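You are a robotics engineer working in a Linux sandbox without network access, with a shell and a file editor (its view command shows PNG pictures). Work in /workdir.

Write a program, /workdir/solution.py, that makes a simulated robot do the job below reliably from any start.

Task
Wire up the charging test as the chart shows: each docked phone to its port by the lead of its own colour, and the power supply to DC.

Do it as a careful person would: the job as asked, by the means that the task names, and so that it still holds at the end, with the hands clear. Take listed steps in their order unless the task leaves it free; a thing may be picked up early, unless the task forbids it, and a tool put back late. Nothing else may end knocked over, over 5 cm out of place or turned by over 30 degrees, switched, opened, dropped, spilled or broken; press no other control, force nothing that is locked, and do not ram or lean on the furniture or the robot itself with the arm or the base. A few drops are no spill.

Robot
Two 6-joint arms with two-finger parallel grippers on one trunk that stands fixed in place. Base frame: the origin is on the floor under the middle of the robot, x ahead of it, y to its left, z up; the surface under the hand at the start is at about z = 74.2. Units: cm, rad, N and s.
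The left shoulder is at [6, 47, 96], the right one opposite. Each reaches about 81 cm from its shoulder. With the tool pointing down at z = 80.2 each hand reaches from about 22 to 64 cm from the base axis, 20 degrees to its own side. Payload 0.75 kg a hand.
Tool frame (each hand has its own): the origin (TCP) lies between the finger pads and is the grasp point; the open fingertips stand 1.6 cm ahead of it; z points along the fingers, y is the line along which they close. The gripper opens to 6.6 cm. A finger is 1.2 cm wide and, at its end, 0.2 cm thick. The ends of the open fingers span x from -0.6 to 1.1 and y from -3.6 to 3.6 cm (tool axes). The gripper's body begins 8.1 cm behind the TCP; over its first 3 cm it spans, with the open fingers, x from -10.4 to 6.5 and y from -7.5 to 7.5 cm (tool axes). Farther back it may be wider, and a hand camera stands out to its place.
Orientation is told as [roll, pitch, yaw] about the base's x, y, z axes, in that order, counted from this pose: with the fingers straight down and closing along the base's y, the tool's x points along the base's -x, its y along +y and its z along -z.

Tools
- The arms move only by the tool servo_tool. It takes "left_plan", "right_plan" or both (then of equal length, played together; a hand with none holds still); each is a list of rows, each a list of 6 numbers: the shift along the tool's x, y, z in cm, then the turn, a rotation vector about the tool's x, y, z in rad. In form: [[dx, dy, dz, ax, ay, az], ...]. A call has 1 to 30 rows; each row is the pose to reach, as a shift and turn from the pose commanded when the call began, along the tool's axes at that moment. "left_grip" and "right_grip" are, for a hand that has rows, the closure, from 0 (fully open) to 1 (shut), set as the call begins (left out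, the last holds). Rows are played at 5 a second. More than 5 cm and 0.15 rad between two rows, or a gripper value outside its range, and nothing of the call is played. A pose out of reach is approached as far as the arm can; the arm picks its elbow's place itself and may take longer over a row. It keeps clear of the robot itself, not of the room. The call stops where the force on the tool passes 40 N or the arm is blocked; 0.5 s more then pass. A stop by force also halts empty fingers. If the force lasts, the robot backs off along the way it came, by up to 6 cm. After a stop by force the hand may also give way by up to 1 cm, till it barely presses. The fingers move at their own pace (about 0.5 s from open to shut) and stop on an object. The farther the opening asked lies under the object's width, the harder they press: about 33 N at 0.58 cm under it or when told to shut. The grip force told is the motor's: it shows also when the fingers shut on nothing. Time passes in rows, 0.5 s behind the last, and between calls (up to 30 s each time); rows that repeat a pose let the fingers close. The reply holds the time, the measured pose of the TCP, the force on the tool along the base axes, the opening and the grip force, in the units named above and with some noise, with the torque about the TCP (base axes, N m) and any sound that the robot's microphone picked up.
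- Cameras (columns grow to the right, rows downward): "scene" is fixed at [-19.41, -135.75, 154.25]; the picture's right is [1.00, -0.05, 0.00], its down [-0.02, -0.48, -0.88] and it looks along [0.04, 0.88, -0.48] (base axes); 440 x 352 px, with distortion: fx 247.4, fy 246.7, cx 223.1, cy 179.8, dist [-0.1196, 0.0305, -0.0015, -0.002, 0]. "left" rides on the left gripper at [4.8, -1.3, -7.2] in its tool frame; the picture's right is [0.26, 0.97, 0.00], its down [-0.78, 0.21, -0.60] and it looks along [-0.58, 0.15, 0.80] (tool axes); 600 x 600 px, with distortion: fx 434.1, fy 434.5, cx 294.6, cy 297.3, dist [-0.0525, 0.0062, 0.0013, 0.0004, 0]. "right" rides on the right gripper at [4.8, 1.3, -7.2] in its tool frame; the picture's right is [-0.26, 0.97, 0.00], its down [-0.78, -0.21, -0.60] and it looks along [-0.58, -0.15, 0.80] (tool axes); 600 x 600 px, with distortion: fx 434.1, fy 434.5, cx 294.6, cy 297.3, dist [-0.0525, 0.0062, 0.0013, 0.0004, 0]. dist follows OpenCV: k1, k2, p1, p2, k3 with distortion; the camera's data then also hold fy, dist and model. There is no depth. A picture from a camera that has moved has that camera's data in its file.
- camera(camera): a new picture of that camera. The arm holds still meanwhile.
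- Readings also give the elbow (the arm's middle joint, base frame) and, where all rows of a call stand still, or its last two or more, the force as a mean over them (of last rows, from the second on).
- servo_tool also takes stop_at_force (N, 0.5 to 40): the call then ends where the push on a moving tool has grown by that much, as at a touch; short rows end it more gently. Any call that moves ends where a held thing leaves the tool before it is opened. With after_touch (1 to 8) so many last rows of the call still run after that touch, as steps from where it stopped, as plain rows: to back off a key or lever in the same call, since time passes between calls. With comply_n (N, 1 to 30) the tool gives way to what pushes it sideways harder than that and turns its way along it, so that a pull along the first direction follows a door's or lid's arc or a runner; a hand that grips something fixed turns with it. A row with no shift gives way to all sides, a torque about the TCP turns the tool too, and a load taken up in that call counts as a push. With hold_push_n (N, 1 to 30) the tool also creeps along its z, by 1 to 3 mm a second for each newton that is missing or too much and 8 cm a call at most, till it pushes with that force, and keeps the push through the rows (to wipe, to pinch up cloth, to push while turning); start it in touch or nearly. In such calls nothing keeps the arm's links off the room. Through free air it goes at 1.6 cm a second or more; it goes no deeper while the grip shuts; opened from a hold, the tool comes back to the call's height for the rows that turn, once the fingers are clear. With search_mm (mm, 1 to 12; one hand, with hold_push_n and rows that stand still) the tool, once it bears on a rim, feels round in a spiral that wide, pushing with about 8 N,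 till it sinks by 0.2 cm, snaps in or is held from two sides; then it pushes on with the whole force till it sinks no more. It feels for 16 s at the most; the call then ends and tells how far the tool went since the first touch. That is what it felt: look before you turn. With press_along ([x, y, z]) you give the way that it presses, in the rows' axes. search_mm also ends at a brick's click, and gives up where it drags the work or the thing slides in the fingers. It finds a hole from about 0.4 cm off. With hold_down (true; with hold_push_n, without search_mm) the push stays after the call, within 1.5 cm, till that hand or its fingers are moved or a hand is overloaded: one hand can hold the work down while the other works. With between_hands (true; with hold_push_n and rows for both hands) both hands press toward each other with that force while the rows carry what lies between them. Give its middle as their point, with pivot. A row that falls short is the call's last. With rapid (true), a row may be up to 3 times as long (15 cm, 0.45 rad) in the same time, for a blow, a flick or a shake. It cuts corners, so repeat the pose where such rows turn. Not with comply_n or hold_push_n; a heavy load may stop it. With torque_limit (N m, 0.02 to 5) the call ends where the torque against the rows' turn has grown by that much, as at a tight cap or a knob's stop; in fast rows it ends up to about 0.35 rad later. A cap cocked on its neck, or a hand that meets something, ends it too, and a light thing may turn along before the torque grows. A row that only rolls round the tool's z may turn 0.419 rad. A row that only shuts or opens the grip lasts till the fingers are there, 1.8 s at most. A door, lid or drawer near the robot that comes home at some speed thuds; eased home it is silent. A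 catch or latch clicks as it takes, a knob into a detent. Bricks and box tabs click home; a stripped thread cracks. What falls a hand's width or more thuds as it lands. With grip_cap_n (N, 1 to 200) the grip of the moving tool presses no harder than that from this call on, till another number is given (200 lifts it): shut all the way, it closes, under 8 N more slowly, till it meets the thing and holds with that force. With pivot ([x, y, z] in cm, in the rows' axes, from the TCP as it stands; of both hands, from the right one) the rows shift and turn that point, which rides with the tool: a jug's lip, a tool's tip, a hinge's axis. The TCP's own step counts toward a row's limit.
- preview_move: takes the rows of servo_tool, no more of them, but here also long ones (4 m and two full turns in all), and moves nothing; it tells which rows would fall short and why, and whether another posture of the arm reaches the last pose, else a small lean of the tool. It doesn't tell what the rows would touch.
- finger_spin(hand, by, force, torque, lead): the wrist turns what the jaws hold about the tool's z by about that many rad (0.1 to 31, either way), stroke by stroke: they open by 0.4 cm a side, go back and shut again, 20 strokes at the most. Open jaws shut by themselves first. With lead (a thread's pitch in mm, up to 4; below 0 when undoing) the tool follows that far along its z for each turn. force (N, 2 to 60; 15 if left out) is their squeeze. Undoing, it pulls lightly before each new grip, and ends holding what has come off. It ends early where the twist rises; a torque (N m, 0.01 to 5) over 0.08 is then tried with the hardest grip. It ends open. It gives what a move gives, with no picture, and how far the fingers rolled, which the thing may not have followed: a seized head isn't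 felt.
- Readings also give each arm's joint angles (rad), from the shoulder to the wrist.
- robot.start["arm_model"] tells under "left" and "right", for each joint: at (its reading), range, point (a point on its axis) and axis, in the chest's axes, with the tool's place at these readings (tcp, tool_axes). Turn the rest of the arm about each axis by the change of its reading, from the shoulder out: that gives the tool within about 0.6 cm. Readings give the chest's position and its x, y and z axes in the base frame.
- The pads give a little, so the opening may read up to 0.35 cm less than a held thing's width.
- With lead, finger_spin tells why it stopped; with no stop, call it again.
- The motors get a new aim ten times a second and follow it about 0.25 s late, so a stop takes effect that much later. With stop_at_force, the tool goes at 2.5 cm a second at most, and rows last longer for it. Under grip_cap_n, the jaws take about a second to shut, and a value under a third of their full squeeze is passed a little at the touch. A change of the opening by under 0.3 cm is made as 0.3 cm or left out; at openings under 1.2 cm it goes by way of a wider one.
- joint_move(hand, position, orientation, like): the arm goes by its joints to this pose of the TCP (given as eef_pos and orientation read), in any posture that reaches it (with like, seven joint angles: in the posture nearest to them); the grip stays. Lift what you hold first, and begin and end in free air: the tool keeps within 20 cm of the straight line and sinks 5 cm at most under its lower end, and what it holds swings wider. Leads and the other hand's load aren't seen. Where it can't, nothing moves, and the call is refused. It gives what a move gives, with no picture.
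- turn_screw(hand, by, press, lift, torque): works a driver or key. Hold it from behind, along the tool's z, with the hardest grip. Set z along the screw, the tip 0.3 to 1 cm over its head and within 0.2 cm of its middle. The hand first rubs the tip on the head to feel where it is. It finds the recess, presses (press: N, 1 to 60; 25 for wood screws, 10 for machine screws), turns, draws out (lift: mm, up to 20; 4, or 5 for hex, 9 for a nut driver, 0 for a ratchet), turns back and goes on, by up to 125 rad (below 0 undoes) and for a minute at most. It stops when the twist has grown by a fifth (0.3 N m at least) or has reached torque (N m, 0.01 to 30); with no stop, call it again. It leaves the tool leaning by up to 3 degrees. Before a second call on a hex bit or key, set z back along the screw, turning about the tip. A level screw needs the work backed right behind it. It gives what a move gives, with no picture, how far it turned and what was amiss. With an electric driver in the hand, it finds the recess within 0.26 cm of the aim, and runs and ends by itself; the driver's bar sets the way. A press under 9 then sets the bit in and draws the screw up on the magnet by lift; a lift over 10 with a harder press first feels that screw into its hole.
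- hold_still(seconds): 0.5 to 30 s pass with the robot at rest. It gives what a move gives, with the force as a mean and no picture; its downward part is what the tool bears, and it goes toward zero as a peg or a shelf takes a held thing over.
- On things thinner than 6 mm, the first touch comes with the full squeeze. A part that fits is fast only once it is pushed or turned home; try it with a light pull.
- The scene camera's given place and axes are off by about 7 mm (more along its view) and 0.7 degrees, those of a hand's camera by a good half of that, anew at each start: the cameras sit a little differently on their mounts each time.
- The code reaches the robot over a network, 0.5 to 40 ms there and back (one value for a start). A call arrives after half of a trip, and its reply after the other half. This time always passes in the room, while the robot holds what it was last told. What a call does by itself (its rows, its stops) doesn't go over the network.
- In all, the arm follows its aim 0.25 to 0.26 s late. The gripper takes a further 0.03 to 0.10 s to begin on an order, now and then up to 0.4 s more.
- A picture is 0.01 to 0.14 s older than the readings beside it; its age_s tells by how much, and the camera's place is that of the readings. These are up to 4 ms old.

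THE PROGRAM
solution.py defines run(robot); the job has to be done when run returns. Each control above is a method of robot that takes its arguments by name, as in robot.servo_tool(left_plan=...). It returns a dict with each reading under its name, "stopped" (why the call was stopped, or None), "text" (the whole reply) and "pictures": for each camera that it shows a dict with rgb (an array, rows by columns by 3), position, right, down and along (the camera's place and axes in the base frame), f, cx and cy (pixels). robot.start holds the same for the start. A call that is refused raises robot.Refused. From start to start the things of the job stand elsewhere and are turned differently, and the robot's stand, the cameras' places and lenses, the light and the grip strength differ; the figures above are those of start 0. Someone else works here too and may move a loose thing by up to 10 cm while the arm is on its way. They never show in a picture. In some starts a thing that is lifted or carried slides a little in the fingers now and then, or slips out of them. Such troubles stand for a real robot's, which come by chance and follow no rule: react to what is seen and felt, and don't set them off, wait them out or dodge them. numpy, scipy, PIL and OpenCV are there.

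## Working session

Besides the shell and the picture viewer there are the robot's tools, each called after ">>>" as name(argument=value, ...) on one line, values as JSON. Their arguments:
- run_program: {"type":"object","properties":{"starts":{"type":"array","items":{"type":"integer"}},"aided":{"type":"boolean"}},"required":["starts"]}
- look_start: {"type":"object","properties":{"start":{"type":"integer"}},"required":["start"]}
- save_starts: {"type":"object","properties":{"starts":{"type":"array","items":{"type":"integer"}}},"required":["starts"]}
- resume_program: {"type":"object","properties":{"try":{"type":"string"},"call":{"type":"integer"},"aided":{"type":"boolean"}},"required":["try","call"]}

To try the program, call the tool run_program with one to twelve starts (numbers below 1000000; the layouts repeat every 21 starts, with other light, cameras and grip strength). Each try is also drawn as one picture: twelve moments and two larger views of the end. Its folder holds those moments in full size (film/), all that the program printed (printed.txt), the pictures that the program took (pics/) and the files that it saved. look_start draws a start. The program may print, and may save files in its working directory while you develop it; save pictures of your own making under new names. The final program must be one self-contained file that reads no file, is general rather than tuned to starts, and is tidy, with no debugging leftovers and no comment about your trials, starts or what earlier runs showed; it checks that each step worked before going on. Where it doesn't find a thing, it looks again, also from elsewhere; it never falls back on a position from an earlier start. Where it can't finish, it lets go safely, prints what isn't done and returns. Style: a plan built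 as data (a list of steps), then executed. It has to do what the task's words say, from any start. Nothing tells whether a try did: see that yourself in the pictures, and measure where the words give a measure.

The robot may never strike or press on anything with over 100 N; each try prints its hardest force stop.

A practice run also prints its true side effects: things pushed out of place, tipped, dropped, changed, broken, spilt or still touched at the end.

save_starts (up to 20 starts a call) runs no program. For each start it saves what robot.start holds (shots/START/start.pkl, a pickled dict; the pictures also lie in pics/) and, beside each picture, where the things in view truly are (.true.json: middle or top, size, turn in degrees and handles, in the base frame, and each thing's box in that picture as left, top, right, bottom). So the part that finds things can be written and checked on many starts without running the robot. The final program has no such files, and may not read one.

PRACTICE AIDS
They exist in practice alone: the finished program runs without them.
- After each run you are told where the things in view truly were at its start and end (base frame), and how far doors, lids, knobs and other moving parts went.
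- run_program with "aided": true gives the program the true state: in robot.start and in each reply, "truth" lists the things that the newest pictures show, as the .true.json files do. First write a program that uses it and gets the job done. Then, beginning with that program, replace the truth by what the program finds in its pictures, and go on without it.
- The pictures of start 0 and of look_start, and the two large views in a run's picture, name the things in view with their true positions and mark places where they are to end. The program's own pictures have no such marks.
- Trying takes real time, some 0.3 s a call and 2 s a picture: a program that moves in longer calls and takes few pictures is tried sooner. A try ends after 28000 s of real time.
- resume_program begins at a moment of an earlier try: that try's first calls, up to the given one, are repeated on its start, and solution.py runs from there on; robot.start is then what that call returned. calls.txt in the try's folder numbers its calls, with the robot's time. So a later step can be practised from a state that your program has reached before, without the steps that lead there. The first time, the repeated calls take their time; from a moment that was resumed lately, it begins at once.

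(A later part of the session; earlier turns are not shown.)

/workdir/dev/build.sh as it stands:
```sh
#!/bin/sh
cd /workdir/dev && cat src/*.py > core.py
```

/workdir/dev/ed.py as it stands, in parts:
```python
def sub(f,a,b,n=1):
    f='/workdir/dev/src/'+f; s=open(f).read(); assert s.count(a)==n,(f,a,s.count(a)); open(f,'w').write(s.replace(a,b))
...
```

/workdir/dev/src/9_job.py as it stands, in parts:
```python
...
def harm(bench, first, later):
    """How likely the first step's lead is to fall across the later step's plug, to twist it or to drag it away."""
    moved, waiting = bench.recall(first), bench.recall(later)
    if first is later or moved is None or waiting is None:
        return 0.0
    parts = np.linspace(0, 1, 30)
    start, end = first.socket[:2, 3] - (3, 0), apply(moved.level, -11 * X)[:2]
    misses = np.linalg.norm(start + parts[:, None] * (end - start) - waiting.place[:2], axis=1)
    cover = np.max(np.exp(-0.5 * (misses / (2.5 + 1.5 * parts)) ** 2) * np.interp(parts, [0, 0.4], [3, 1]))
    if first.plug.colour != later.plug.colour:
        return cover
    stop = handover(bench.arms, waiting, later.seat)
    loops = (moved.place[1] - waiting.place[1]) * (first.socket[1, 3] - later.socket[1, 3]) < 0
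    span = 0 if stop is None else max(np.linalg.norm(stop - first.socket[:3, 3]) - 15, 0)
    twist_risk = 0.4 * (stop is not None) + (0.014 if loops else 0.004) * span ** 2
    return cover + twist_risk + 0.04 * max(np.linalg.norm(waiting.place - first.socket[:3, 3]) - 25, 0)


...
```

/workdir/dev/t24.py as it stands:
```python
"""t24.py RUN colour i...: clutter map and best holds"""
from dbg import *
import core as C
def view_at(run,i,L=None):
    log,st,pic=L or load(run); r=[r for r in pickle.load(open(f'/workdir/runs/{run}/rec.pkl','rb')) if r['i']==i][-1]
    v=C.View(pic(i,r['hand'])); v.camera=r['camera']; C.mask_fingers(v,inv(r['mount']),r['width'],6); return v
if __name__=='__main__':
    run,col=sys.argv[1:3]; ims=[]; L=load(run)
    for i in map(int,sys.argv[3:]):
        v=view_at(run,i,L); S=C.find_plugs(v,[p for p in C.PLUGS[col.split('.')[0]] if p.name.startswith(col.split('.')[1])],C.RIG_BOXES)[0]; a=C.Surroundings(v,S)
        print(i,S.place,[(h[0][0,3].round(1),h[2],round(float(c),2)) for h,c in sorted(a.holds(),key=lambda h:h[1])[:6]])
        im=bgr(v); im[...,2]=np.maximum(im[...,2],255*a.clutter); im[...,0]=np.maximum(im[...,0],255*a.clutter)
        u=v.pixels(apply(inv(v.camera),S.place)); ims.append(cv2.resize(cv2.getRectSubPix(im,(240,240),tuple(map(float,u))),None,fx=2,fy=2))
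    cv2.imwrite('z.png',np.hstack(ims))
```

```bash
cd /workdir/dev && cat src/6_plugs.py; cat t16.py
```

```text
# ---------------------------------------------------------------------- plugs

@dataclass(frozen=True)
class Kind:
    """A plug's body by its half sizes and corner radius, and its metal tip's length and half width."""
    half: tuple
    radius: float
    tip: float
    blade: float


KINDS = {"slim": Kind((1.295, 0.638, 0.388), 0.24, 0.6, 0.42),
         "wide": Kind((1.345, 0.836, 0.436), 0.24, 0.9, 0.6),
         "round": Kind((1.41, 0.56, 0.5), 0.2, 1.0, 0.27)}
SLEEVE = ((0.0, 0.345), (0.85, 0.25))
SURE, FAINT = 0.55, 0.3
NOSE_DOWN, ON_EDGE = (22 * DEG, 0), (0, 90 * DEG)
ROLLS = np.arange(-60, 91, 30) * DEG


def hull_samples(view, points, spacing):
    """Points along the outline of a convex cloud, their outward normals, and the outline."""
    pixels = np.float32(view.pixels(points))
    order = cv2.convexHull(pixels, returnPoints=False).ravel()
    order = np.r_[order, order[0]]
    run = np.r_[0, np.cumsum(np.linalg.norm(np.diff(pixels[order], axis=0), axis=1))]
    stops = np.linspace(0, run[-1], int(np.clip(run[-1] / spacing, 12, 120)), endpoint=False)
    samples = np.transpose([np.interp(stops, run, points[order, axis]) for axis in range(3)])
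    sides = np.diff(pixels[order], axis=0)[np.minimum(np.searchsorted(run, stops, "right"), len(run) - 1) - 1]
    return samples, unit(sides)[:, ::-1] * [1, -1], pixels[order]


def depth_inside(outline, pixels):
    return np.array([cv2.pointPolygonTest(outline, (float(u), float(v)), True) for u, v in pixels])


class Plug:
    """One sort of plug: its colour, its kind, and the silhouette of its body and sleeve."""

    def __init__(self, colour, name):
        self.colour, self.name = colour, name
        self.kind = kind = KINDS[name]
        self.key = colour if colour in HUES else "light"
        self.nose = frame((kind.half[0] + kind.tip) * X)
        round_off = unit(grid(*[[0, 0.2, 0.42, 0.68, 1]] * 3)[1:]) * kind.radius
        corner = np.unique(round_off.round(4), axis=0) + kind.half - kind.radius
        self.body = (grid(*[[1, -1]] * 3)[:, None] * corner).reshape(-1, 3)
        turns = np.arange(24) * np.pi / 12
        circle = np.c_[0 * turns, np.cos(turns), np.sin(turns)]
        self.sleeve = np.vstack([radius * circle - (kind.half[0] + back) * X for back, radius in SLEEVE])

    def __str__(self):
        return f"{self.colour} {self.name} plug"

    def fills(self, opening):
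        """Whether fingers that read this opening hold it by its narrow sides."""
        return -0.25 < opening - 2 * self.kind.half[1] < 0.03

    def template(self, view, pose):
        """Weights that reward the silhouette and punish its surroundings, centred on the plug."""
        scale = view.focal[0] / pose[2, 3]
        reach = int(3.2 * scale)
        middle = view.pixels(pose[:3, 3]) - reach

        def filled(points):
            image = np.zeros((2 * reach + 1,) * 2, np.uint8)
            corners = np.int32(16 * (view.pixels(apply(pose, points)) - middle))
            return cv2.fillConvexPoly(image, cv2.convexHull(corners), 1, shift=4)

        body, sleeve = filled(self.body[::5]), filled(self.sleeve)
        cable = filled(grid([-self.kind.half[0] - 0.6, -4], [-0.6, 0.6], [-0.2, 0.2]))
        away = cv2.distanceTransform(1 - (body | sleeve), cv2.DIST_L2, 3)
        around = (away > 0) & (away < 0.45 * scale) & (cable == 0)
        inside = body + 2.0 * (sleeve > body)
        return np.float32(inside / inside.sum() - around / around.sum())

    def covers(self, view, pose, mask):
        """How well its silhouette at this pose in camera axes matches a mask."""
        template = self.template(view, pose)
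        return (template * cv2.getRectSubPix(np.float32(mask), template.shape, view.pixels(pose[:3, 3]))).sum()

    def shine(self, view, pose):
        """How much lighter the metal tip is than the ground on its lighter side."""
        along = self.kind.half[0] + self.kind.tip * np.array([0.5, 0.65, 0.8])
        points = grid(np.array([-1, 0, 1]) * (self.kind.blade + 0.25), along, [0.1])[:, [1, 0, 2]]
        left, tip, right = sample(view.light, view.pixels(apply(pose, points))).reshape(3, 3).mean(1)
        return tip - max(left, right)

    def shows(self, view, pose):
        """The share of its body, at this pose in rig axes, that has its colour in the view."""
        points = apply(pose, grid(np.linspace(-1, 1, 9), np.linspace(-0.35, 0.35, 5), [0.1]))
        return view.at(lead_mask(view, self.colour), points).mean()

    def outline(self, view, pose):
        body, body_normals, body_line = hull_samples(view, apply(pose, self.body), 3)
        sleeve, sleeve_normals, sleeve_line = hull_samples(view, apply(pose, self.sleeve), 3)
        across = np.abs(sleeve_normals @ unit(np.diff(view.pixels(apply(pose, [-X, X])), axis=0)[0])) < 0.4
        points, normals = np.vstack([body, sleeve]), np.vstack([body_normals, sleeve_normals])
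        seen = np.r_[depth_inside(sleeve_line, view.pixels(body)) < -3,
                     across & (depth_inside(body_line, view.pixels(sleeve)) < -3)]
        pixels = view.pixels(points)
        seen &= ((pixels > 4) & (pixels < view.size - 5)).all(1) & (sample(view.clear, pixels) > 0.5)
        return points[seen], normals[seen] * (-1 if self.key in HUES else 1), np.full(seen.sum(), STEP)


def refine(view, shape, guess, cov, wide=False):
    """A plug's pose in camera axes, its covariance, and the share of its outline that was found."""
    found = fit(view, shape, guess, cov, search_edges(view, shape, guess, cov) if wide else None)
    return found.pose, np.linalg.inv(0.3 * found.info + np.linalg.inv(cov)), found.support


@dataclass
class Sighting:
    """A plug seen lying on the mat."""
    plug: Plug
    pose: np.ndarray
    score: float

    @property
    def place(self):
        return self.pose[:3, 3]

    @property
    def level(self):
        """The pose of the plug laid flat where it is."""
        return lying(self.plug, self.place, heading(self.pose))

    @property
    def pitch(self):
        return -np.arcsin(self.pose[2, 0])

    @property
    def roll(self):
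        """How far it is rolled from lying on either broad face."""
        return wrap(2 * np.arctan2(self.pose[2, 1], self.pose[2, 2])) / 2

    @property
    def stance(self):
        """The pose with any roll or slight pitch left out."""
        return frame(self.place, heading(self.pose) * Z) @ frame(turn=self.pitch * ramp(abs(self.pitch), 0.1, 0.2) * Y)

    def gone_from(self, view):
        """Whether the view plainly shows its place, and nothing of it there."""
        near = np.linalg.norm(view.camera[:3, 3] - self.place) < 40
        in_sight = near and view.at(view.clear, apply(self.pose, self.plug.body[::20])).min() > 0.5
        return in_sight and self.plug.shows(view, self.pose) < 0.1


def find_again(view, seen, cov=None):
    """A plug in a close view, and its covariance in camera axes, given that of an earlier close view if any.

    A twisted lead may hold its plug at any roll.
    """
    plug, to_camera = seen.plug, inv(view.camera)
    masked, mask = view.without_foreign(plug.colour), lead_mask(view, plug.colour)
    upright, doubt = to_camera @ seen.stance, 0.4 if cov is None else 0.08
    usual = spread(upright, [doubt, doubt, 0.05, 0.04, 0.04, 0.06]) + (0 if cov is None else cov)
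    fits = [refine(masked, plug, to_camera @ seen.pose, usual, wide=True)]
    if fits[0][2] < 0.68:
        loose, poses = usual + spread(upright, [0, 0, 0.15, 0.25, 0.2, 0.1]), [seen.pose]
        if cov is None and plug.colour in HUES:
            poses += [lying(plug, seen.place, heading(seen.pose), seen.pitch, roll) for roll in ROLLS]
        fits += [refine(masked, plug, to_camera @ pose, loose, wide=True) for pose in poses]
    pose, found_cov, support = max(fits, key=lambda found: found[2] + plug.covers(view, found[0], mask))
    if support > 0.45:
        return Sighting(plug, view.camera @ pose, support), found_cov
    if plug.shows(view, seen.pose) < 0.2:
        raise Trouble("it is not where it was seen")
    return seen, usual


def find_in_seat(view, plug, seat):
    """A plug at or somewhat before its seat, found by the outline of its rear half."""
    view, home = view.without_foreign(plug.colour), inv(view.camera) @ seat
    front = view.pixels(apply(home, grid([-0.3, 3], [-1.5, 1.5], [-0.5, 0.5])))
    cv2.fillConvexPoly(view.clear, cv2.convexHull(np.int32(front)), 0)
    cov = spread(home, [0.12, 0.08, 0.04, 0.03, 0.04, 0.04])
    fits = [refine(view, plug, home @ frame(-gap * X), cov) for gap in np.arange(0, plug.kind.tip + 0.1, 0.2)]
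    pose, _, support = max(fits, key=lambda found: found[2])
    if support < SURE:
        loose = spread(home @ plug.nose, [0.3, 0.1, 0.1, 0.1, 0.15, 0.15])
        pose, _, support = refine(view, plug, home @ frame(-0.5 * X), loose, wide=True)
    return Sighting(plug, view.camera @ pose, support)


def lead_mask(view, colour, distance=None):
    """How surely each pixel belongs to a lead of this colour; black ones are told by their size."""
    if colour in HUES:
        return view.colour(colour)
    light = cv2.GaussianBlur(view.light, (0, 0), 1)
    size = int(2.4 * view.focal[0] / (distance or view.camera[2, 3])) | 1
    coloured = view.coloured()
    ground = cv2.morphologyEx(light - cv2.dilate(coloured, np.ones((3, 3))), cv2.MORPH_CLOSE, np.ones((size, size)))
    return ramp(ground - light, 0.3, 0.5) * (1 - coloured)


def on_plane(view, pixels, height):
    """Where the pixels' rays meet a level plane, and how deep in the picture that is."""
    rays = view.rays(pixels) @ view.camera[:3, :3].T
    depth = (height - view.camera[2, 3]) / np.minimum(rays[..., 2], -1e-3)
    return view.camera[:3, 3] + depth[..., None] * rays, depth


def lying(plug, place, yaw, pitch=0.0, roll=0.0):
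    turn = Rotation.from_euler("xyz", [roll, pitch, yaw]).as_matrix()
    return frame((place[0], place[1], np.abs(turn[2]) @ plug.kind.half), turn)


def find_plugs(view, plugs, boxes, hints=()):
    """The plugs of one colour that lie on the mat in this view, clear of the boxes, best first."""
    colour = plugs[0].colour
    pixels = grid(np.arange(view.size[1]), np.arange(view.size[0]))[:, ::-1].reshape(*view.clear.shape, 2)
    places, depth = on_plane(view, pixels, 0.45)
    scale = view.focal[0] / depth
    usable = (view.clear > 0) & (depth < 50) & (places[..., 0] < 4) & (np.abs(places[..., 1]) < 62)
    if not usable.any():
        return []
    mask = lead_mask(view, colour, np.percentile(depth[usable], 10)) * view.clear
    unsure = np.maximum(1 - view.clear, view.coloured())
    evidence = np.pad(np.maximum(mask, 0.4 * unsure), 300, constant_values=0.4).astype(np.float32)
    thick = cv2.distanceTransform(np.uint8(mask > 0.5), cv2.DIST_L2, 5) / scale
    peaks = np.argwhere((thick >= cv2.dilate(thick, np.ones((7, 7)))) & (thick > 0.32) & (thick < 1.3) & usable)
    seeds = places[tuple(peaks[np.argsort(-thick[tuple(peaks.T)])].T)]
    seeds = [hint for hint in hints if view.at(np.float32(usable), hint) > 0.5] + list(
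        seeds[~behind(boxes, view.camera[:3, 3], seeds)])
    view, tried, found = view.without_foreign(colour), [], []
    for place in seeds:
        if len(tried) < 14 and all(np.linalg.norm(place - other) > 1.2 for other in tried):
            tried.append(place)
            flat = [match_plug(view, plug, place, evidence) for plug in plugs]
            top = max(sighting.score for sighting in flat)
            stances = (NOSE_DOWN, ON_EDGE) if colour in HUES and 0.15 < top < 0.8 else ()
            odd = [match_plug(view, plug, place, evidence, *stance) for plug in plugs for stance in stances]
            found += flat + [sighting for sighting in odd if sighting.score > max(0.62, top + 0.1)]
    best = []
    for sighting in sorted(found, key=lambda sighting: -sighting.score):
        if sighting.score > FAINT and all(np.linalg.norm(sighting.place - other.place) > 2 for other in best):
            best.append(sighting)
    return best


def match_plug(view, plug, place, evidence, pitch=0.0, roll=0.0):
    """The best pose near a place for this plug, pitched and rolled about so: first by its area, then by its outline."""
    def trial(yaw):
        pose = inv(view.camera) @ lying(plug, place, yaw, pitch, roll)
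        template, slide = plug.template(view, pose), int(1.2 * view.focal[0] / pose[2, 3])
        middle = np.round(view.pixels(pose[:3, 3])).astype(int)
        (left, top), (right, bottom) = (middle + 300 + sign * (len(template) // 2 + slide) for sign in (-1, 1))
        scores = cv2.matchTemplate(evidence[top:bottom + 1, left:right + 1], template, cv2.TM_CCORR)
        _, score, _, at = cv2.minMaxLoc(scores)
        return score, yaw, tuple(middle + at - slide)

    coarse = max(trial(yaw) for yaw in np.arange(-180, 180, 20) * DEG)
    area, yaw, pixel = max(coarse, *(trial(coarse[1] + turn * DEG) for turn in (-7, 7)))
    height = lying(plug, place, 0, pitch, roll)[2, 3]
    pose = lying(plug, on_plane(view, np.array(pixel), height)[0], yaw, pitch, roll)
    if area < 0.3:
        return Sighting(plug, pose, 0.0)
    guess = inv(view.camera) @ pose
    upright = inv(view.camera) @ frame(pose[:3, 3], yaw * Z)
    cov = spread(upright, [0.2, 0.2, 0.08, 0.25 if roll else 0.05, 0.13 if pitch else 0.05, 0.1])
    seen, _, support = refine(view, plug, guess, cov)
    tip = 0.85 if pitch or roll else 0.75 + 0.25 * ramp(plug.shine(view, seen), 0.03, 0.15)
    return Sighting(plug, view.camera @ seen, area * min(support / 0.7, 1.05) * tip)


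def trace_lead(view, sighting):
    """Poses along the lead behind a lying plug, in the plug's axes, and how surely it shows at each."""
    plug, turns = sighting.plug, np.linspace(-0.2, 0.2, 9)
    mask = lead_mask(view, plug.colour) * view.clear
    evidence = cv2.GaussianBlur(np.maximum(mask, 0.3 * view.foreign(plug.colour)), (0, 0), 2)
    yaws, scores = np.zeros((1, 1)), np.zeros(1)
    for _ in range(20):
        turn = np.tile(turns, len(yaws))
        yaws = np.repeat(yaws, len(turns), axis=0)
        yaws = np.c_[yaws, yaws[:, -1] + turn]
        points = np.cumsum(-0.5 * np.dstack([np.cos(yaws), np.sin(yaws), 0 * yaws])[:, 1:], axis=1) - plug.kind.half[0] * X
        ground = apply(sighting.level, points) * [1, 1, 0.6]
        scores = np.repeat(scores, len(turns)) + view.at(evidence, ground[:, -1]) - 5 * turn ** 2
        keep = np.argsort(-scores)[:400]
        yaws, scores = yaws[keep], scores[keep]
    spots = [frame(point, yaw * Z) for point, yaw in zip(points[keep[0]], yaws[0, 1:])]
    return spots, view.at(mask, ground[keep[0]])


from dbg import *
import core as C
L=pickle.load(open('layouts.pkl','rb'))
ph=dict(red=23.5,green=14.5,yellow=-14.5,blue=-23.5); ch=dict(red='2',green='4',yellow='1',blue='3')
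for s,(state,P) in L.items():
    st=pickle.load(open(f'/workdir/shots/{s}/start.pkl','rb')); b=Bench(Fake(st)); b.calibration.state[:4]=state
    for a in b.arms: a.base=inv(b.calibration.rig)
    for c,k,T in P:
        plug=[p for p in PLUGS[c] if p.name==k][0]; b.sightings.append(Sighting(plug,lying(plug,T[:3,3],heading(T)),1))
    t=time.time(); plan=make_plan(b,ph,ch); t=time.time()-t; out=[]
    for step in plan:
        S=b.recall(step); n=step.plug.colour[0]+step.plug.name[0] if step.stage==1 else step.name[-2:]
        if S is None: out.append(n+'?'); continue
        r=choose_grasp(b.arms,S,step.seat,b.boxes)
        if r is None: out.append(n+'NONE'); continue
        g,d=r
        if not d:
            try: R,c=resting_places(b.arms,g,step.seat,S.level,[o.socket[:3,3] for o in b.home if o.plug.colour==step.plug.colour]); n+='(%s %.0f c%.1f)'%(g.arm.name[0],np.linalg.norm((R[0]-S.level)[:3,3]),c[0])
            except Trouble as e: n+='(HOPELESS)'
        elif g.tilt<.3: n+='/%.0f'%(g.tilt/DEG)
        out.append(n); b.home.append(step); b.forget(S)
    print(s,'%.1fs'%t,*out)
```

```bash
cd /workdir/dev && cat src/4_arm.py; cat src/3_shapes.py
```

```text
# ------------------------------------------------------------------- the arms

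OPEN_WIDTH = 6.6
PARK = np.array([30.0, 42.0, 100.0])
CLEAR_SIGHT = unit([-0.3, 0, 0.95])
JOINT_STIFFNESS = np.array([74, 400, 290, 50, 110, 8.0]) * 100


class Chain:
    """One arm's kinematics, from the robot's own model."""

    def __init__(self, model, chest):
        self.moving = [i for i, axis in enumerate(model["axis"]) if np.linalg.norm(axis) > 0.5]
        self.zero = np.array(model["at"])[self.moving]
        self.limits = np.array(model["range"])[self.moving]
        self.axes = unit(np.array(model["axis"])[self.moving]) @ chest[:3, :3].T
        self.points = apply(chest, np.array(model["point"])[self.moving])
        self.tool = chest @ frame(model["tcp"], Rotation.from_matrix(np.array(model["tool_axes"]).T).as_matrix())
        self.shoulder = self.points[1]
        self.wrist = apply(inv(self.tool), self.points[4])
        self.upper, self.lower = np.linalg.norm(np.diff(self.points[[1, 2, 4]], axis=0), axis=1)
        farthest = frame(turn=self.axes[1] * (self.limits[1, 1] - self.zero[1]))
        self.most_lean = np.arccos(unit(apply(farthest, self.points[2] - self.shoulder))[2])

    def forward(self, joints):
        """The tool's pose, and its shift and turn for each joint's turn."""
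        turn, shift, axes, points = np.eye(3), np.zeros(3), [], []
        for axis, point, angle in zip(self.axes, self.points, joints - self.zero):
            axes.append(turn @ axis)
            points.append(turn @ point + shift)
            link = cv2.Rodrigues(axis * angle)[0]
            shift, turn = shift + turn @ (point - link @ point), turn @ link
        pose = frame(shift, turn) @ self.tool
        return pose, np.vstack([np.cross(axes, pose[:3, 3] - points).T, np.transpose(axes)])

    def inverse(self, goal, joints):
        for _ in range(40):
            pose, jacobian = self.forward(joints)
            error = np.r_[goal[:3, 3] - pose[:3, 3], twist(goal @ inv(pose))[3:]]
            if np.abs(error).max() < 1e-5:
                break
            step = np.linalg.lstsq(jacobian, error, rcond=None)[0]
            joints = joints + step * min(1, 0.3 / np.abs(step).max())
        return joints

    def leeway(self, poses, offsets):
        """For tool poses: how much farther the arm could reach, and how far its wrist is from locking."""
        away = (poses @ np.r_[self.wrist, 1])[..., :3] - self.shoulder
        out, up, lean = np.hypot(away[..., 0], away[..., 1]), away[..., 2], self.most_lean + offsets[1]
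        slack = self.lower - np.hypot(out - self.upper * np.sin(lean), up - self.upper * np.cos(lean))
        far = np.hypot(out, up)
        corner = (self.lower ** 2 + far ** 2 - self.upper ** 2) / (2 * self.lower * far)
        slope = np.arctan2(up, out) - np.arccos(np.minimum(corner, 1))
        ahead = unit(away * [1, 1, 0])
        aside, closing, fingers = np.cross(Z, ahead), poses[..., :3, 1], poses[..., :3, 2]
        bend = np.sin(slope) * (fingers * ahead).sum(-1) - np.cos(slope) * fingers[..., 2] - max(offsets[4], 0)
        sideways = np.abs((fingers * aside).sum(-1))
        roll = np.arccos(np.clip((closing * aside).sum(-1), -1, 1)) + np.arctan2(sideways, bend)
        return slack, np.minimum(bend + 3.5 * sideways ** 2 - 0.17, 2.9 - roll)

    def angles(self, pose):
        """Roll, pitch and yaw, the yaw within half a turn of the way the arm points."""
        angles, away = tool_angles(pose), apply(pose, self.wrist) - self.shoulder
        bearing = np.arctan2(away[1], away[0])
        angles[2] = bearing + wrap(angles[2] - bearing)
        return angles


class Arm:
    """One arm with its camera. Its poses are in rig axes, and as true as the calibration is."""

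    def __init__(self, robot, name):
        start = robot.start
        self.robot, self.name, self.side = robot, name, 1 if name == "left" else -1
        chest = frame(start["chest position"], Rotation.from_matrix(np.array(start["chest axes"]).T).as_matrix())
        self.chain = Chain(start["arm_model"][name], chest)
        self.snapped, self.pops = False, 0
        self.base = np.eye(4)
        self.read(start)
        self.aim = self.joints
        self.told_mount = inv(self.chain.forward(self.joints)[0]) @ View(start["pictures"][name]).told
        self.errors = np.zeros(12)
        self.parked = False

    def read(self, reply):
        pose = tool_pose(reply[self.name + "_eef_pos"], reply[self.name + "_orientation"])
        self.joints = self.chain.inverse(pose, np.array(reply[self.name + "_joint angles"])[self.chain.moving])
        self.width = reply[self.name + "_width"]
        self.force = self.base[:3, :3] @ reply[self.name + "_ft_force"]
        self.snapped |= "snap" in str(reply.get("heard"))
        self.pops += "pop" in str(reply.get("heard"))

    @property
    def mount(self):
        return self.told_mount @ untwist(self.errors[6:])

    @property
    def pose(self):
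        return self.pose_at(self.joints)

    @property
    def aimed(self):
        return self.pose_at(self.aim)

    @property
    def astray(self):
        """Whether the hand, in free air, is farther from its aim than soft joints explain."""
        miss = twist(inv(self.aimed) @ self.pose)
        return np.linalg.norm(miss[:3]) > 4 or np.linalg.norm(miss[3:]) > 0.2

    def pose_at(self, joints):
        return self.base @ self.chain.forward(joints + self.errors[:6])[0]

    def joints_for(self, pose, near):
        return self.chain.inverse(inv(self.base) @ pose, near + self.errors[:6]) - self.errors[:6]

    def leeway(self, poses):
        return self.chain.leeway(inv(self.base) @ poses, self.errors)

    def slack(self, pose):
        return self.leeway(pose)[0]

    def strain(self, poses, beyond=np.inf):
        """How awkward poses are for the arm, by its reach and its wrist; this much more if beyond either."""
        slack, ease = self.leeway(poses)
        cost = 0.5 * np.maximum(2.2 - slack, 0) - 0.01 * np.minimum(slack, 15) + 2.5 * np.maximum(0.28 - ease, 0)
        return cost + np.where((slack > 0.35) & (ease > 0), 0, beyond)

    def feasible(self, place, angles):
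        """The tool at this place and these angles of the base, drawn within reach and tilted less if need be."""
        for pitch in np.r_[np.arange(angles[1], 0, 0.01), max(angles[1], 0)]:
            pose = self.base @ tool_pose(place, (angles[0], pitch, angles[2]))
            slack, ease = self.leeway(pose)
            if ease > -0.04:
                break
        inward = unit(apply(self.base, self.chain.shoulder) - apply(pose, self.chain.wrist))
        return shifted(pose, max(0.2 - slack, 0) * inward)

    def vantage(self, target, distance, tilt):
        """The tool's pose from which the camera has this point in clear sight."""
        pose = tool_pose(target, (0, -tilt, 0))
        return pose @ frame(-self.mount[:3, 3] - distance * CLEAR_SIGHT)

    def give(self, force, point):
        """How far the soft joints give way while the tool puts this force on this point."""
        jacobian = self.chain.forward(self.joints + self.errors[:6])[1]
        wrench = np.array([force, np.cross(point - self.pose[:3, 3], force)]) @ self.base[:3, :3]
        return jacobian.T @ wrench.ravel() / JOINT_STIFFNESS

    def order(self, control, **arguments):
        try:
            reply = control(**arguments)
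        except self.robot.Refused as refusal:
            raise Trouble(f"a move was refused: {refusal}") from refusal
        self.read(reply)
        return reply

    def play(self, path, opening=None):
        """Moves through these joint postures, one a row. Tells whether it ran to the end."""
        grip = {} if opening is None else {self.name + "_grip": float(np.clip(1 - opening / OPEN_WIDTH, 0, 1))}
        self.parked = False
        for first in range(0, len(path), 30):
            part = path[first:first + 30]
            origin = inv(self.chain.forward(self.aim)[0])
            rows = [twist(origin @ self.chain.forward(joints)[0]).tolist() for joints in part]
            if self.order(self.robot.servo_tool, **{self.name + "_plan": rows}, **grip)["stopped"]:
                self.aim = self.joints
                return False
            self.aim = self.chain.inverse(self.chain.forward(part[-1])[0], self.joints)
        return True

    def between(self, start, end, shift, turn):
        """Postures from one to another, with the tool at most this shift and turn apart.

        The shoulder of an outstretched arm has little strength to spare, so it turns slowly.
        """
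        change = twist(inv(self.pose_at(start)) @ self.pose_at(end))
        rates = 0.15, np.interp(start[1], [0.5, 1.0], [0.12, 0.04]), 0.15, 0.3, 0.3, 0.3
        parts = np.linalg.norm(change[:3]) / shift, np.linalg.norm(change[3:]) / turn, *np.abs(end - start) / rates
        return list(np.linspace(start, end, int(max(parts)) + 2)[1:])

    def glide(self, joints, rest=1):
        """Moves the aim to this posture nearby, all joints together."""
        return self.play(self.between(self.aim, joints, 2, 0.08) + [joints] * rest)

    def correct(self, goal):
        """Makes up for how far the soft joints have come to rest from this pose."""
        self.glide(self.aim + self.joints_for(goal, self.joints) - self.joints)

    def move(self, *poses, pace=3.5, rest=1, opening=None):
        """Moves the tool along straight lines through these poses, at pace cm a row."""
        path = [self.aim]
        ends = [inv(self.base) @ pose for pose in (self.aimed, *poses)]
        ends = [np.r_[end[:3, 3], self.chain.angles(end)] for end in ends]
        for start, end in zip(ends, ends[1:]):
            change = end - start
            count = int(max(np.linalg.norm(change[:3]) / pace, np.linalg.norm(change[3:]) / 0.11)) + 1
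            for stop in np.linspace(start, end, count + 1)[1:]:
                path += self.between(path[-1], self.joints_for(self.feasible(stop[:3], stop[3:]), path[-1]), 4.8, 0.13)
        if not self.play(path[1:] + [path[-1]] * rest, opening):
            raise Trouble(f"the {self.name} arm was stopped on its way")

    def nudge(self, by, pace=1.0):
        self.move(shifted(self.aimed, by), pace=pace, rest=0)

    def settle(self, goal):
        """Comes down the last bit to this pose in spite of the joints' friction, and does not lean on the mat."""
        self.nudge((goal - self.pose)[:3, 3], pace=0.5)
        for _ in range(6):
            miss = (goal - self.pose)[:3, 3]
            if miss[2] > -0.12 or self.force[2] > 9:
                break
            self.nudge(np.clip(miss * [0.5, 0.5, 1.2], -0.4, 0.4))
        for _ in range(3):
            if self.force[2] > 12:
                self.nudge(0.15 * Z)

    def travel(self, goal, height=12.0, **options):
        """Goes to a pose by way of at least this height."""
        over = [shifted(pose, (height - pose[2, 3]) * Z) for pose in (self.aimed, goal) if pose[2, 3] < height]
        self.move(*over, goal, **options)

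    def reset(self):
        """Takes the arm up and then by its joints to its aim, whatever posture it has got into."""
        goal, like = self.aim, np.zeros(7)
        pose, like[self.chain.moving], self.aim = self.chain.forward(goal)[0], goal, self.joints
        self.nudge(max(14 - self.pose[2, 3], 0) * Z, pace=3)
        self.order(self.robot.joint_move, hand=self.name, position=pose[:3, 3].tolist(),
                   orientation=tool_angles(pose).tolist(), like=like.tolist())
        self.aim = self.joints

    def park(self):
        if not self.parked:
            self.travel(self.base @ tool_pose(PARK * [1, self.side, 1], (0, 0, 0)), 16, pace=4.5, opening=OPEN_WIDTH)
            self.parked = True

    def grip(self, opening):
        self.play([self.aim] * 4, opening)

    def view(self, picture=None):
        view = View(picture or self.robot.camera(camera=self.name)["pictures"][self.name])
        mask_fingers(view, inv(self.mount), self.width, 6)
        return view


# ------------------------------------------------------ the rig and the fingers

DOCKS = (23.5, 14.5, -14.5, -23.5)
PORTS = {"1": 7.0, "2": 3.5, "3": 0.0, "4": -3.5, "DC": -7.0}
OUTLET = -33.5
DOCK_SOCKET_Z, PORT_Z, OUTLET_Z = 3.4, 3.14, 3.18
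CHARGER = ((0.05, -9.1, 0), (10.75, 9.1, 6.17))
SUPPLY = ((0.03, -37.55, 0), (16.0, -29.43, 10.93))
DOCK_BEDS = [((1.3, 10, 0), (15.3, 28, 3.8)), ((1.3, -28, 0), (15.3, -10, 3.8))]
PHONE_ENDS = [((0, 10, 3.0), (1.5, 28, 3.8)), ((0, -28, 3.0), (1.5, -10, 3.8))]
DOCK_POSTS = [((-0.47, y + side * 3.5 - 1, 0), (1.3, y + side * 3.5 + 1, 3.7)) for y in DOCKS for side in (1, -1)]
RIG_BOXES = np.array([CHARGER, SUPPLY] + DOCK_BEDS + PHONE_ENDS + DOCK_POSTS, float)


def oblong(x, y, z, half_wide, half_high, kind, samples, bright=1):
    """The four sides of an upright rectangle that faces the robot."""
    wide, high = half_wide - 0.24 * half_high, 0.76 * half_high
    lines = []
    for s in (1, -1):
        lines.append(((x, y - wide, z + s * half_high), (x, y + wide, z + s * half_high), -s * bright * Z, kind, samples))
        lines.append(((x, y + s * half_wide, z - high), (x, y + s * half_wide, z + high), -s * bright * Y, kind, 4))
    return lines


def ring(x, y, z, radius, kind):
    lines = []
    for angle in np.arange(16) * np.pi / 8:
        out = np.array([0, np.cos(angle), np.sin(angle)])
        middle, along = np.array([x, y, z]) + radius * out, 0.01 * np.cross(X, out)
        lines.append((middle - along, middle + along, out, kind, 1))
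    return lines


def dock_edges(y):
    lines = oblong(0, y, DOCK_SOCKET_Z, 0.511, 0.217, RIDGE, 6)
    lines.append(((0, y - 2.2, 3.08), (0, y + 2.2, 3.08), Z, EITHER, 4))
    lines.append(((14.13, y - 3, 4.15), (14.13, y + 3, 4.15), X, STEP, 5))
    for s in (1, -1):
        inner, outer, front = y + s * 2.5, y + s * 4.5, -0.47
        lines += [((front, inner + s * 0.1, 0.05), (front, outer - s * 0.1, 0.05), Z, STEP, 4),
                  ((front, inner + s * 0.1, 3.71), (front, outer - s * 0.1, 3.71), Z, EITHER, 3),
                  ((front, inner, 0.2), (front, inner, 3.5), s * Y, EITHER, 6),
                  ((1.5, y + s * 3.444, 4.15), (13.6, y + s * 3.444, 4.15), s * Y, STEP, 9)]
        if y + s * 9 not in DOCKS:
            lines.append(((front, outer, 0.2), (front, outer, 3.5), Y, EITHER, 6))
        elif s > 0:
            lines += [((front, outer, 0.2), (front, outer, 3.5), Y, GROOVE, 6),
                      ((1.5, outer, 4.15), (14.1, outer, 4.15), Y, GROOVE, 6)]
    return lines


def rig_edges():
    lines = [line for y in DOCKS for line in dock_edges(y)]
    (front, right, _), (back, left, top) = CHARGER
    for name, y in PORTS.items():
        round_port = name == "DC"
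        lines += ring(front, y, PORT_Z, 0.35, RIDGE) if round_port else oblong(front, y, PORT_Z, 0.698, 0.317, RIDGE, 7)
    lines += [((front, right + 0.3, 0.11), (front, left - 0.3, 0.11), -Z, STEP, 20),
              ((front, right + 0.3, top), (front, left - 0.3, top), Z, STEP, 12),
              ((back, right + 0.3, top), (back, left - 0.3, top), Z, STEP, 14)]
    lines += [((front + 0.5, y, top), (back - 0.5, y, top), np.sign(y) * Y, STEP, 6) for y in (left, right)]
    (front, right, _), (_, left, top) = SUPPLY
    lines += ring(front, OUTLET, OUTLET_Z, 0.304, STEP) + oblong(front, OUTLET, 8.795, 3.336, 1.305, STEP, 8, -1)
    lines += [((front, right + 0.3, 0.21), (front, left - 0.3, 0.21), Z, STEP, 10),
              ((front, right + 0.3, top), (front, left - 0.3, top), Z, EITHER, 8)]
    lines += [((front, y, 0.3), (front, y, top - 0.3), Y, EITHER, 12) for y in (left, right)]
    return Edges(lines, RIG_BOXES)


RIG = rig_edges()
FINGER = {"tip": ((-0.1, -0.009, 1.621), (0.85, 0.004, 1.647)),
          "front": ((-0.155, -0.02, 1.6), (-2.116, 0.51, -4.0)),
          "outer": ((0.829, 0.139, 1.6), (1.577, 1.622, -2.0))}


def finger_line(name, side, width, parts=(0, 1)):
    """Two points on one edge of one finger, in tool axes."""
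    start, end = (np.array(FINGER[name]) + Y * width / 2) * [1, side, 1]
    return np.array([start + part * (end - start) for part in parts])


def finger_edges(width):
    lines = []
    for s in (1, -1):
        lines += [(*finger_line("tip", s, width, (0.25, 0.9)), 0.3 * Z - s * Y, STEP, 5),
                  (*finger_line("front", s, width, (0.04, 0.65)), -0.2 * X - s * Y, STEP, 16),
                  (*finger_line("outer", s, width, (0.04, 0.6)), X + 0.5 * s * Y, STEP, 12)]
    return Edges(lines, masked=False)


def mask_fingers(view, tool, width, margin, sides=(1, -1)):
    """Marks the pixels that the fingers cover; tool is the tool's pose in camera axes."""
    covered = np.zeros(view.clear.shape, np.uint8)
    for side in sides:
        front, outer = (view.pixels(apply(tool, finger_line(name, side, width))) for name in ("front", "outer"))
        tip = view.pixels(apply(tool, finger_line("tip", side, width)))
        far = [line[0] + 3000 * unit(line[1] - line[0]) for line in (front, outer)]
        cv2.fillConvexPoly(covered, cv2.convexHull(np.int32(np.round([front[0], outer[0], *tip, *far]))), 1)
    view.clear = np.float32(cv2.distanceTransform(1 - covered, cv2.DIST_L2, 3) > margin)


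def rig_patches():
    """Points on and before the rig, with how coloured and how dark each looks."""
    groups = [(grid([2, 7, 12], [y + d for y in DOCKS for d in (-2.2, 0, 2.2)], [3.8]), 1, 0),
              (grid([2, 7, 12], [-27.6, -19.5, -18.5, -10.5, 10.5, 18.5, 19.5, 27.6], [4.1]), -1, -1),
              (grid([-0.5], [y + d for y in DOCKS for d in (-3.5, 3.5)], [1.8]), -1, -1),
              (grid([1, 5, 9.5], np.linspace(-8, 8, 6), [6.1]), -0.5, 1),
              (grid([0], np.linspace(-8, 8, 6), [1.5]), -0.5, 1),
              (grid([-3], np.linspace(-27, 27, 19), [0]), -0.5, -0.5),
              (grid([17], np.linspace(-26, 26, 19), [4]), -0.5, -1)]
    points = np.vstack([group[0] for group in groups])
    return points, np.vstack([np.tile(group[1:], (len(group[0]), 1)) for group in groups])


def search_rig(view, guess, cov):
    """Coarse pose of the rig in camera axes, by its coloured, light and dark patches."""
    points, looks = rig_patches()
    light = cv2.GaussianBlur(view.light, (0, 0), 2)
    usual = np.median(light[view.clear > 0])
    coloured = view.coloured()
    dark = ramp(light, usual - 0.15, usual - 0.45) * (1 - coloured)
    image = np.dstack([(2 * cv2.GaussianBlur(part, (0, 0), 2) - 0.7) * view.clear for part in (coloured, dark)])
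    return search(view, points, lambda pixels: (sample(image, pixels) * looks).sum((1, 2)), guess, cov, 6000)
```

```bash
cd /workdir/dev && cat t26.py; cat stub.py; cat sm.sh; cat lg.sh; ls /workdir; ls /workdir/runs | tail -20
```

```text
from t24 import *
G=grid(np.arange(3,-32,-.2),np.arange(46,-46,-.2),[.2]).reshape(175,460,3); ims=[]
for d in sorted(glob.glob('/workdir/runs/029*')+glob.glob('/workdir/runs/030*'),key=lambda d:int(d.split('start')[1])):
    run=d.split('/')[-1]; L=load(run); log,st,pic=L; R=[r for r in pickle.load(open(d+'/rec.pkl','rb')) if r['i']<=18 and r['camera'][2,3]>22 and r['ok']]
    best=np.zeros(G.shape[:2]); im=np.zeros(G.shape,np.uint8)
    for r in R:
        v=C.View(pic(r['i'],r['hand'])); v.camera=r['camera']; C.mask_fingers(v,inv(r['mount']),r['width'],6)
        w=(v.at(v.clear,G)>.9)/np.linalg.norm(G-v.camera[:3,3],axis=2)*(1 if r['i'] else .5); m=w>best; best[m]=w[m]; im[m]=v.at(bgr(v),G)[m]
    ims.append(label(im,run[9:]))
cv2.imwrite('z.png',mont(ims,4))
import sys; sys.path.insert(0,'/workdir/dev')
import importlib, core, tracer
def run(robot):
    tracer.traced(core,robot)
#!/bin/sh
# sm.sh RUN: one line per step
for d in /workdir/runs/$1*; do echo "## $(basename $d) $(tail -1 $d/out.txt | awk '{print $1}') calls"; python3 - $d/out.txt <<'P'
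import sys,re
line='';last={}
for l in open(sys.argv[1]):
    w=l.split()
    if len(w)<2: continue
    if w[1]=='==':
        if line: print(line)
        line=f'{w[0]} {w[3][:3]}.{w[4][:4]}:'
    elif w[1]=='pick':
        n=[float(x) for x in re.findall(r'-?\d+\.?\d*',l[l.index('spot'):])]
        line+=f" [{w[2][0]}{w[4]}{' cord%.0f'%n[0] if n[0]<-1 else '' if n[0]==.6 else ' s%.1f'%n[0]}{' g' if n[2]==.35 else ''}{' drag%.0f'%n[3] if n[3] else ''} {n[4]:.0f},{n[5]:.0f},{n[9]:.0f}]"
    elif w[1]=='lower': n=[float(x) for x in re.findall(r'-?\d+\.?\d*',l[l.index('['):])]; line+=f'>{n[0]:.0f},{n[1]:.0f},{n[5]:.0f}'
    elif w[1]=='approach' and w[2]=='False': line+=' a!'+''.join(w[3:8]).split(']')[0][1:] if 0 else ' a!'
    elif w[1]=='push': line+=' P'+w[-1].split(':')[0] if w[2]=='True' else ' pFAIL'
    elif w[1]=='STOP': line+=f' STOP@{w[0]}'
    elif w[1]=='heard' and w[2]!='snap': line+=f" <{' '.join(w[2:])}@{w[0]}>"
    elif w[1]=='ABANDON': line+=' ABANDON'
    elif w[1]=='!!': line+=f" !!{w[0]}:{l.split(': ')[-1].strip() if ': ' in l else l[7:].strip()}"
    elif w[1] in('seat','SEAT?'):
        n=[float(x) for x in re.findall(r'-?\d+\.?\d*',l[l.index('['):])]
        if n[3]>.5:
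            d=(n[0]**2+n[1]**2+n[2]**2)**.5; last[w[2][:3]+w[3][0]+(str(len(last)>8 and 0) if 0 else '')]=d
            if d>.22: line+=f' ?{w[2][:3]}.{w[3][0]}{d:.2f}@{w[0]}'
    elif 'Traceback' in l: line+=' TRACEBACK'
print(line); print('final',*[f'{k}{v:.2f}' for k,v in last.items()])
P
done
#!/bin/sh
# lg.sh RUN [from to]: compact log
awk -v a=${2:-0} -v b=${3:-99999} '$1>=a && $1<=b' /workdir/runs/$1*/out.txt | grep -v "   fit\|heard snap\|rows" | sed 's/  */ /g; s/ plug//g; s/np.float64//g' | cut -c1-${W:-170}
dev
pics
runs
shots
solution.py
start0
023_start6
024_start2
025_start2
026_start2
027_start2
028_start3
029_start4
029_start5
029_start6
029_start7
029_start8
029_start9
030_start10
030_start11
030_start12
030_start13
030_start14
030_start15
030_start16
030_start17
```

```bash
cd /workdir/dev && python3 t26.py && python3 -c "
import cv2; print(cv2.imread('z.png').shape)"
```

```text
(700, 1840, 3)
```

View /workdir/dev/z.png

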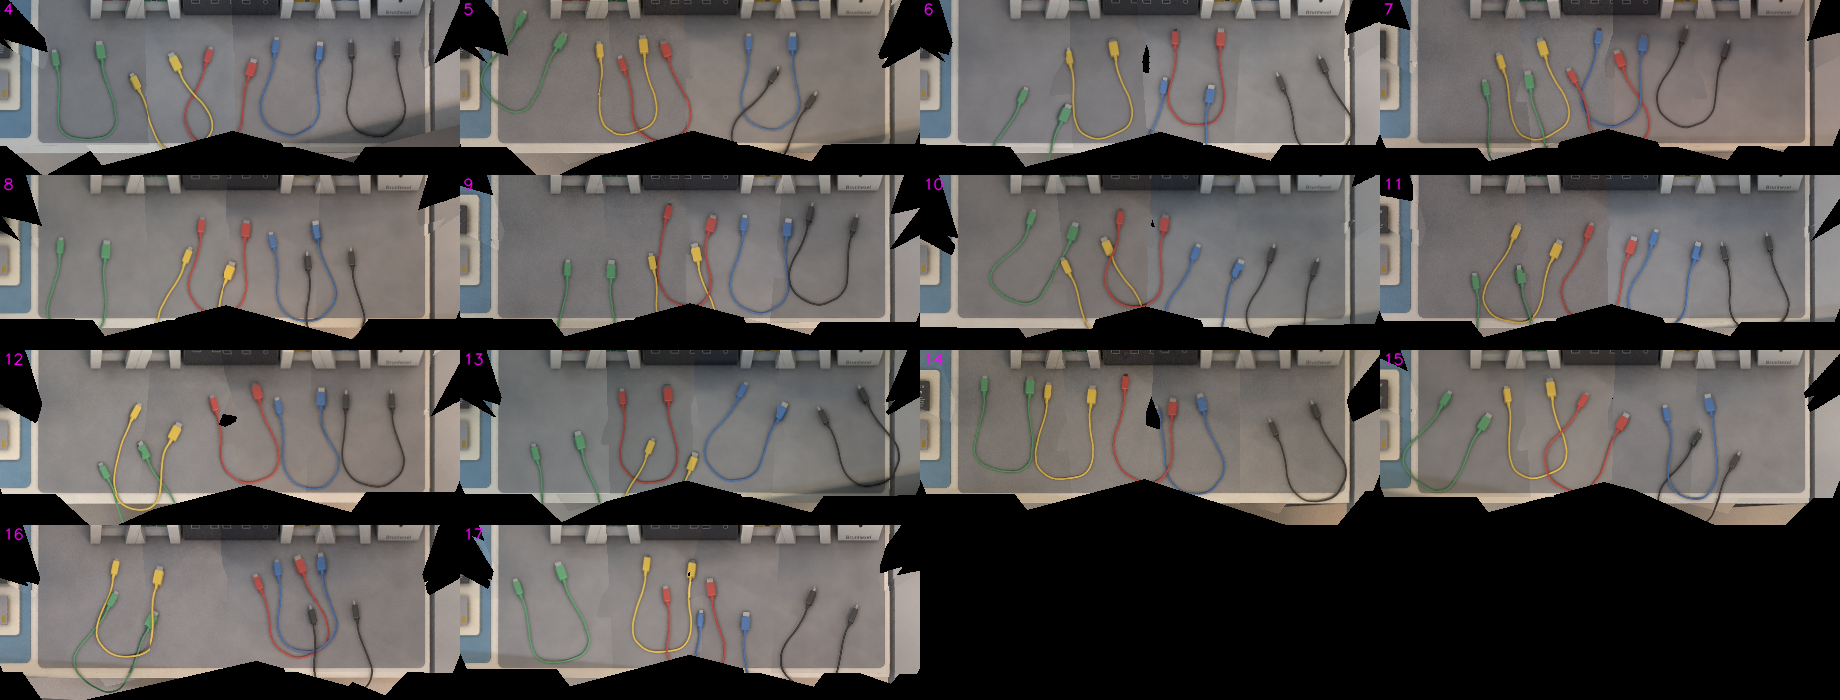

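```bash
cd /workdir/dev && sed -i 's/if o.plug.colour==step.plug.colour\]); n+=/if o.plug.colour==step.plug.colour],0); n+=/' t16.py && python3 t16.py > /tmp/p0.txt; python3 - <<'E'
from ed import *
sub('src/9_job.py',"twist_risk = 0.4 * (stop is not None) + (0.014 if loops else 0.004) * span ** 2",
 "twist_risk = (3 if loops else 1) * (0.8 * (stop is not None) + 0.0045 * span ** 2)")
E
sh build.sh; python3 t16.py > /tmp/p1.txt; cat /tmp/p0.txt; echo; cat /tmp/p1.txt
```

```text
0 1.0s bs yw rs(r 9 c0.4) rw bw ys(l 13 c0.6) gw(l 28 c1.5) gs DCNONE ly
1 0.9s rs rw bw bs gw ys(l 29 c1.6) yw gs DC ly
2 1.0s bs rs rw bw ys(l 36 c1.8) yw gs gw DC ly?
3 1.0s yw bs rs(r 16 c1.1) rw bw ys gw(l 21 c1.2) gs DCNONE ly
4 0.9s rs rw bw bs ys(l 5 c1.2) yw gs gw DC ly
5 1.2s rw bw bs ys(l 18 c1.0) rs yw gw(l 24 c2.1) gs DC ly
6 1.2s bs yw rs(r 23 c1.5) bw rw gw(l 14 c0.7) ys gs DC/12 ly/17
7 0.8s bs(l 18 c1.2) rw bw gw ys rs yw gs DCNONE ly
8 0.9s rs yw rw bw bs ys gw(l 27 c1.2) gs DC ly
9 1.0s rs yw rw bw(r 21 c1.0) bs ys(l 13 c0.9) gw gs DCNONE ly
10 1.5s bs ys(l 20 c0.9) gs rs yw rw gw(l 18 c1.4) bw DC ly
11 1.0s rs gs/17 rw bw bs gw yw ys(l 29 c1.9) DC ly
12 1.1s rs(r 21 c1.7) rw bw bs gw yw(l 8 c0.7) ys(l 12 c1.1) gs DC ly/17
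13 1.4s bw bs ys(l 9 c0.5) rw gw(l 25 c1.1) rs yw gs DC/12 ly/12
14 1.2s rw? bw ys(l 12 c0.7) yw gs/12 gw rsNONE bs? DC(r 17 c1.0) ly
15 1.4s bw(r 11 c0.8) bs ys(l 28 c1.7) rs yw rw gs/12 gw(l 23 c2.4) DC ly
16 1.4s bs gw yw gs/17 rw(r 14 c1.0) ys(l 25 c1.7) rs(r 12 c0.6) bw DC ly
17 1.0s bs rs ys(l 14 c0.6) yw rw bw gw(l 32 c1.5) gs DC ly
18 0.9s bs rw bw ys(l 34 c1.8) yw gw rs gs DC ly?
19 1.1s bs rs(r 21 c1.3) gs(l 8 c1.0) yw rw bw ys gw(l 21 c1.2) DC ly/17
20 1.0s rs rw bw bs gw yw gs ys(l 28 c1.6) DC ly/17

0 1.2s bs yw rs(r 9 c0.4) rw bw ys(l 13 c0.6) gw(l 28 c1.5) gs DCNONE ly
1 0.9s rs rw bw bs gw ys(l 29 c1.6) yw gs DC ly
2 1.0s bs rs rw bw ys(l 36 c1.8) yw gs gw DC ly?
3 1.0s yw bs rs(r 16 c1.1) rw bw ys gw(l 21 c1.2) gs DCNONE ly
4 0.9s rs rw bw bs ys(l 5 c1.2) yw gs gw DC ly
5 1.1s rw bw bs ys(l 18 c1.0) rs yw gw(l 24 c2.1) gs DC ly
6 1.2s bs yw rs(r 23 c1.5) bw rw gw(l 14 c0.7) ys gs DC/12 ly/17
7 0.9s bs(l 18 c1.2) rw bw gw ys rs yw gs DCNONE ly
8 0.9s rs yw rw bw bs ys gw(l 27 c1.2) gs DC ly
9 0.9s rs yw rw bw(r 21 c1.0) bs ys(l 13 c0.9) gw gs DCNONE ly
10 1.0s bs ys(l 20 c0.9) gs rs yw rw gw(l 18 c1.4) bw DC ly
11 1.1s rs gs/17 rw bw bs gw yw ys(l 29 c1.9) DC ly
12 1.1s rs(r 21 c1.7) rw bw bs gw yw(l 8 c0.7) ys(l 12 c1.1) gs DC ly/17
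13 1.1s bw bs ys(l 9 c0.5) rw gw(l 25 c1.1) rs yw gs DC/12 ly/12
14 0.6s rw? bw ys(l 12 c0.7) yw gs/12 gw rsNONE bs? DC(r 17 c1.0) ly
15 1.3s bw(r 11 c0.8) bs ys(l 28 c1.7) rs yw rw gs/12 gw(l 23 c2.4) DC ly
16 1.2s bs gw yw gs/17 rw(r 14 c1.0) ys(l 25 c1.7) rs(r 12 c0.6) bw DC ly
17 0.9s bs rs ys(l 14 c0.6) yw rw bw gw(l 32 c1.5) gs DC ly
18 0.8s bs rw bw ys(l 34 c1.8) yw gw rs gs DC ly?
19 1.1s bs rs(r 21 c1.3) gs(l 8 c1.0) yw rw bw ys gw(l 21 c1.2) DC ly/17
20 1.0s rs rw bw bs gw yw gs ys(l 28 c1.6) DC ly/17Traceback (most recent call last):
  File "<stdin>", line 2, in <module>
  File "/workdir/dev/ed.py", line 2, in sub
    f='/workdir/dev/src/'+f; s=open(f).read(); assert s.count(a)==n,(f,a,s.count(a)); open(f,'w').write(s.replace(a,b))
                               ~~~~^^^
FileNotFoundError: [Errno 2] No such file or directory: '/workdir/dev/src/src/9_job.py'
```

```bash
cd /workdir/dev && python3 - <<'E'
from ed import *
sub('9_job.py',"twist_risk = 0.4 * (stop is not None) + (0.014 if loops else 0.004) * span ** 2",
 "twist_risk = (3 if loops else 1) * (0.8 * (stop is not None) + 0.0045 * span ** 2)")
E
sh build.sh; python3 t16.py > /tmp/p1.txt; diff <(cut -d' ' -f1,3- /tmp/p0.txt) <(cut -d' ' -f1,3- /tmp/p1.txt)
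```

```text
1c1
< 0 bs yw rs(r 9 c0.4) rw bw ys(l 13 c0.6) gw(l 28 c1.5) gs DCNONE ly
---
> 0 bs ys(l 13 c0.6) yw rs(r 9 c0.4) rw bw gw(l 28 c1.5) gs DCNONE ly
7c7
< 6 bs yw rs(r 23 c1.5) bw rw gw(l 14 c0.7) ys gs DC/12 ly/17
---
> 6 bs rs(r 23 c1.5) bw rw gw(l 14 c0.7) ys yw gs DC/12 ly/17
10,12c10,12
< 9 rs yw rw bw(r 21 c1.0) bs ys(l 13 c0.9) gw gs DCNONE ly
< 10 bs ys(l 20 c0.9) gs rs yw rw gw(l 18 c1.4) bw DC ly
< 11 rs gs/17 rw bw bs gw yw ys(l 29 c1.9) DC ly
---
> 9 rs rw bw(r 21 c1.0) bs ys(l 22 c0.8) yw gw gs DCNONE ly
> 10 bs rw ys(l 20 c0.9) gw(l 19 c1.3) gs rsNONE yw bw DC ly
> 11 rs gs/17 rw bw bs gw ys(l 29 c1.9) yw DC ly
17c17
< 16 bs gw yw gs/17 rw(r 14 c1.0) ys(l 25 c1.7) rs(r 12 c0.6) bw DC ly
---
> 16 bs gs/17 rw(r 14 c1.0) gw ys(l 25 c1.7) yw rs(r 12 c0.6) bw DC ly
21c21
< 20 rs rw bw bs gw yw gs ys(l 28 c1.6) DC ly/17
---
> 20 rs rw bw bs gw ys(l 28 c1.6) yw gs DC ly/17
```

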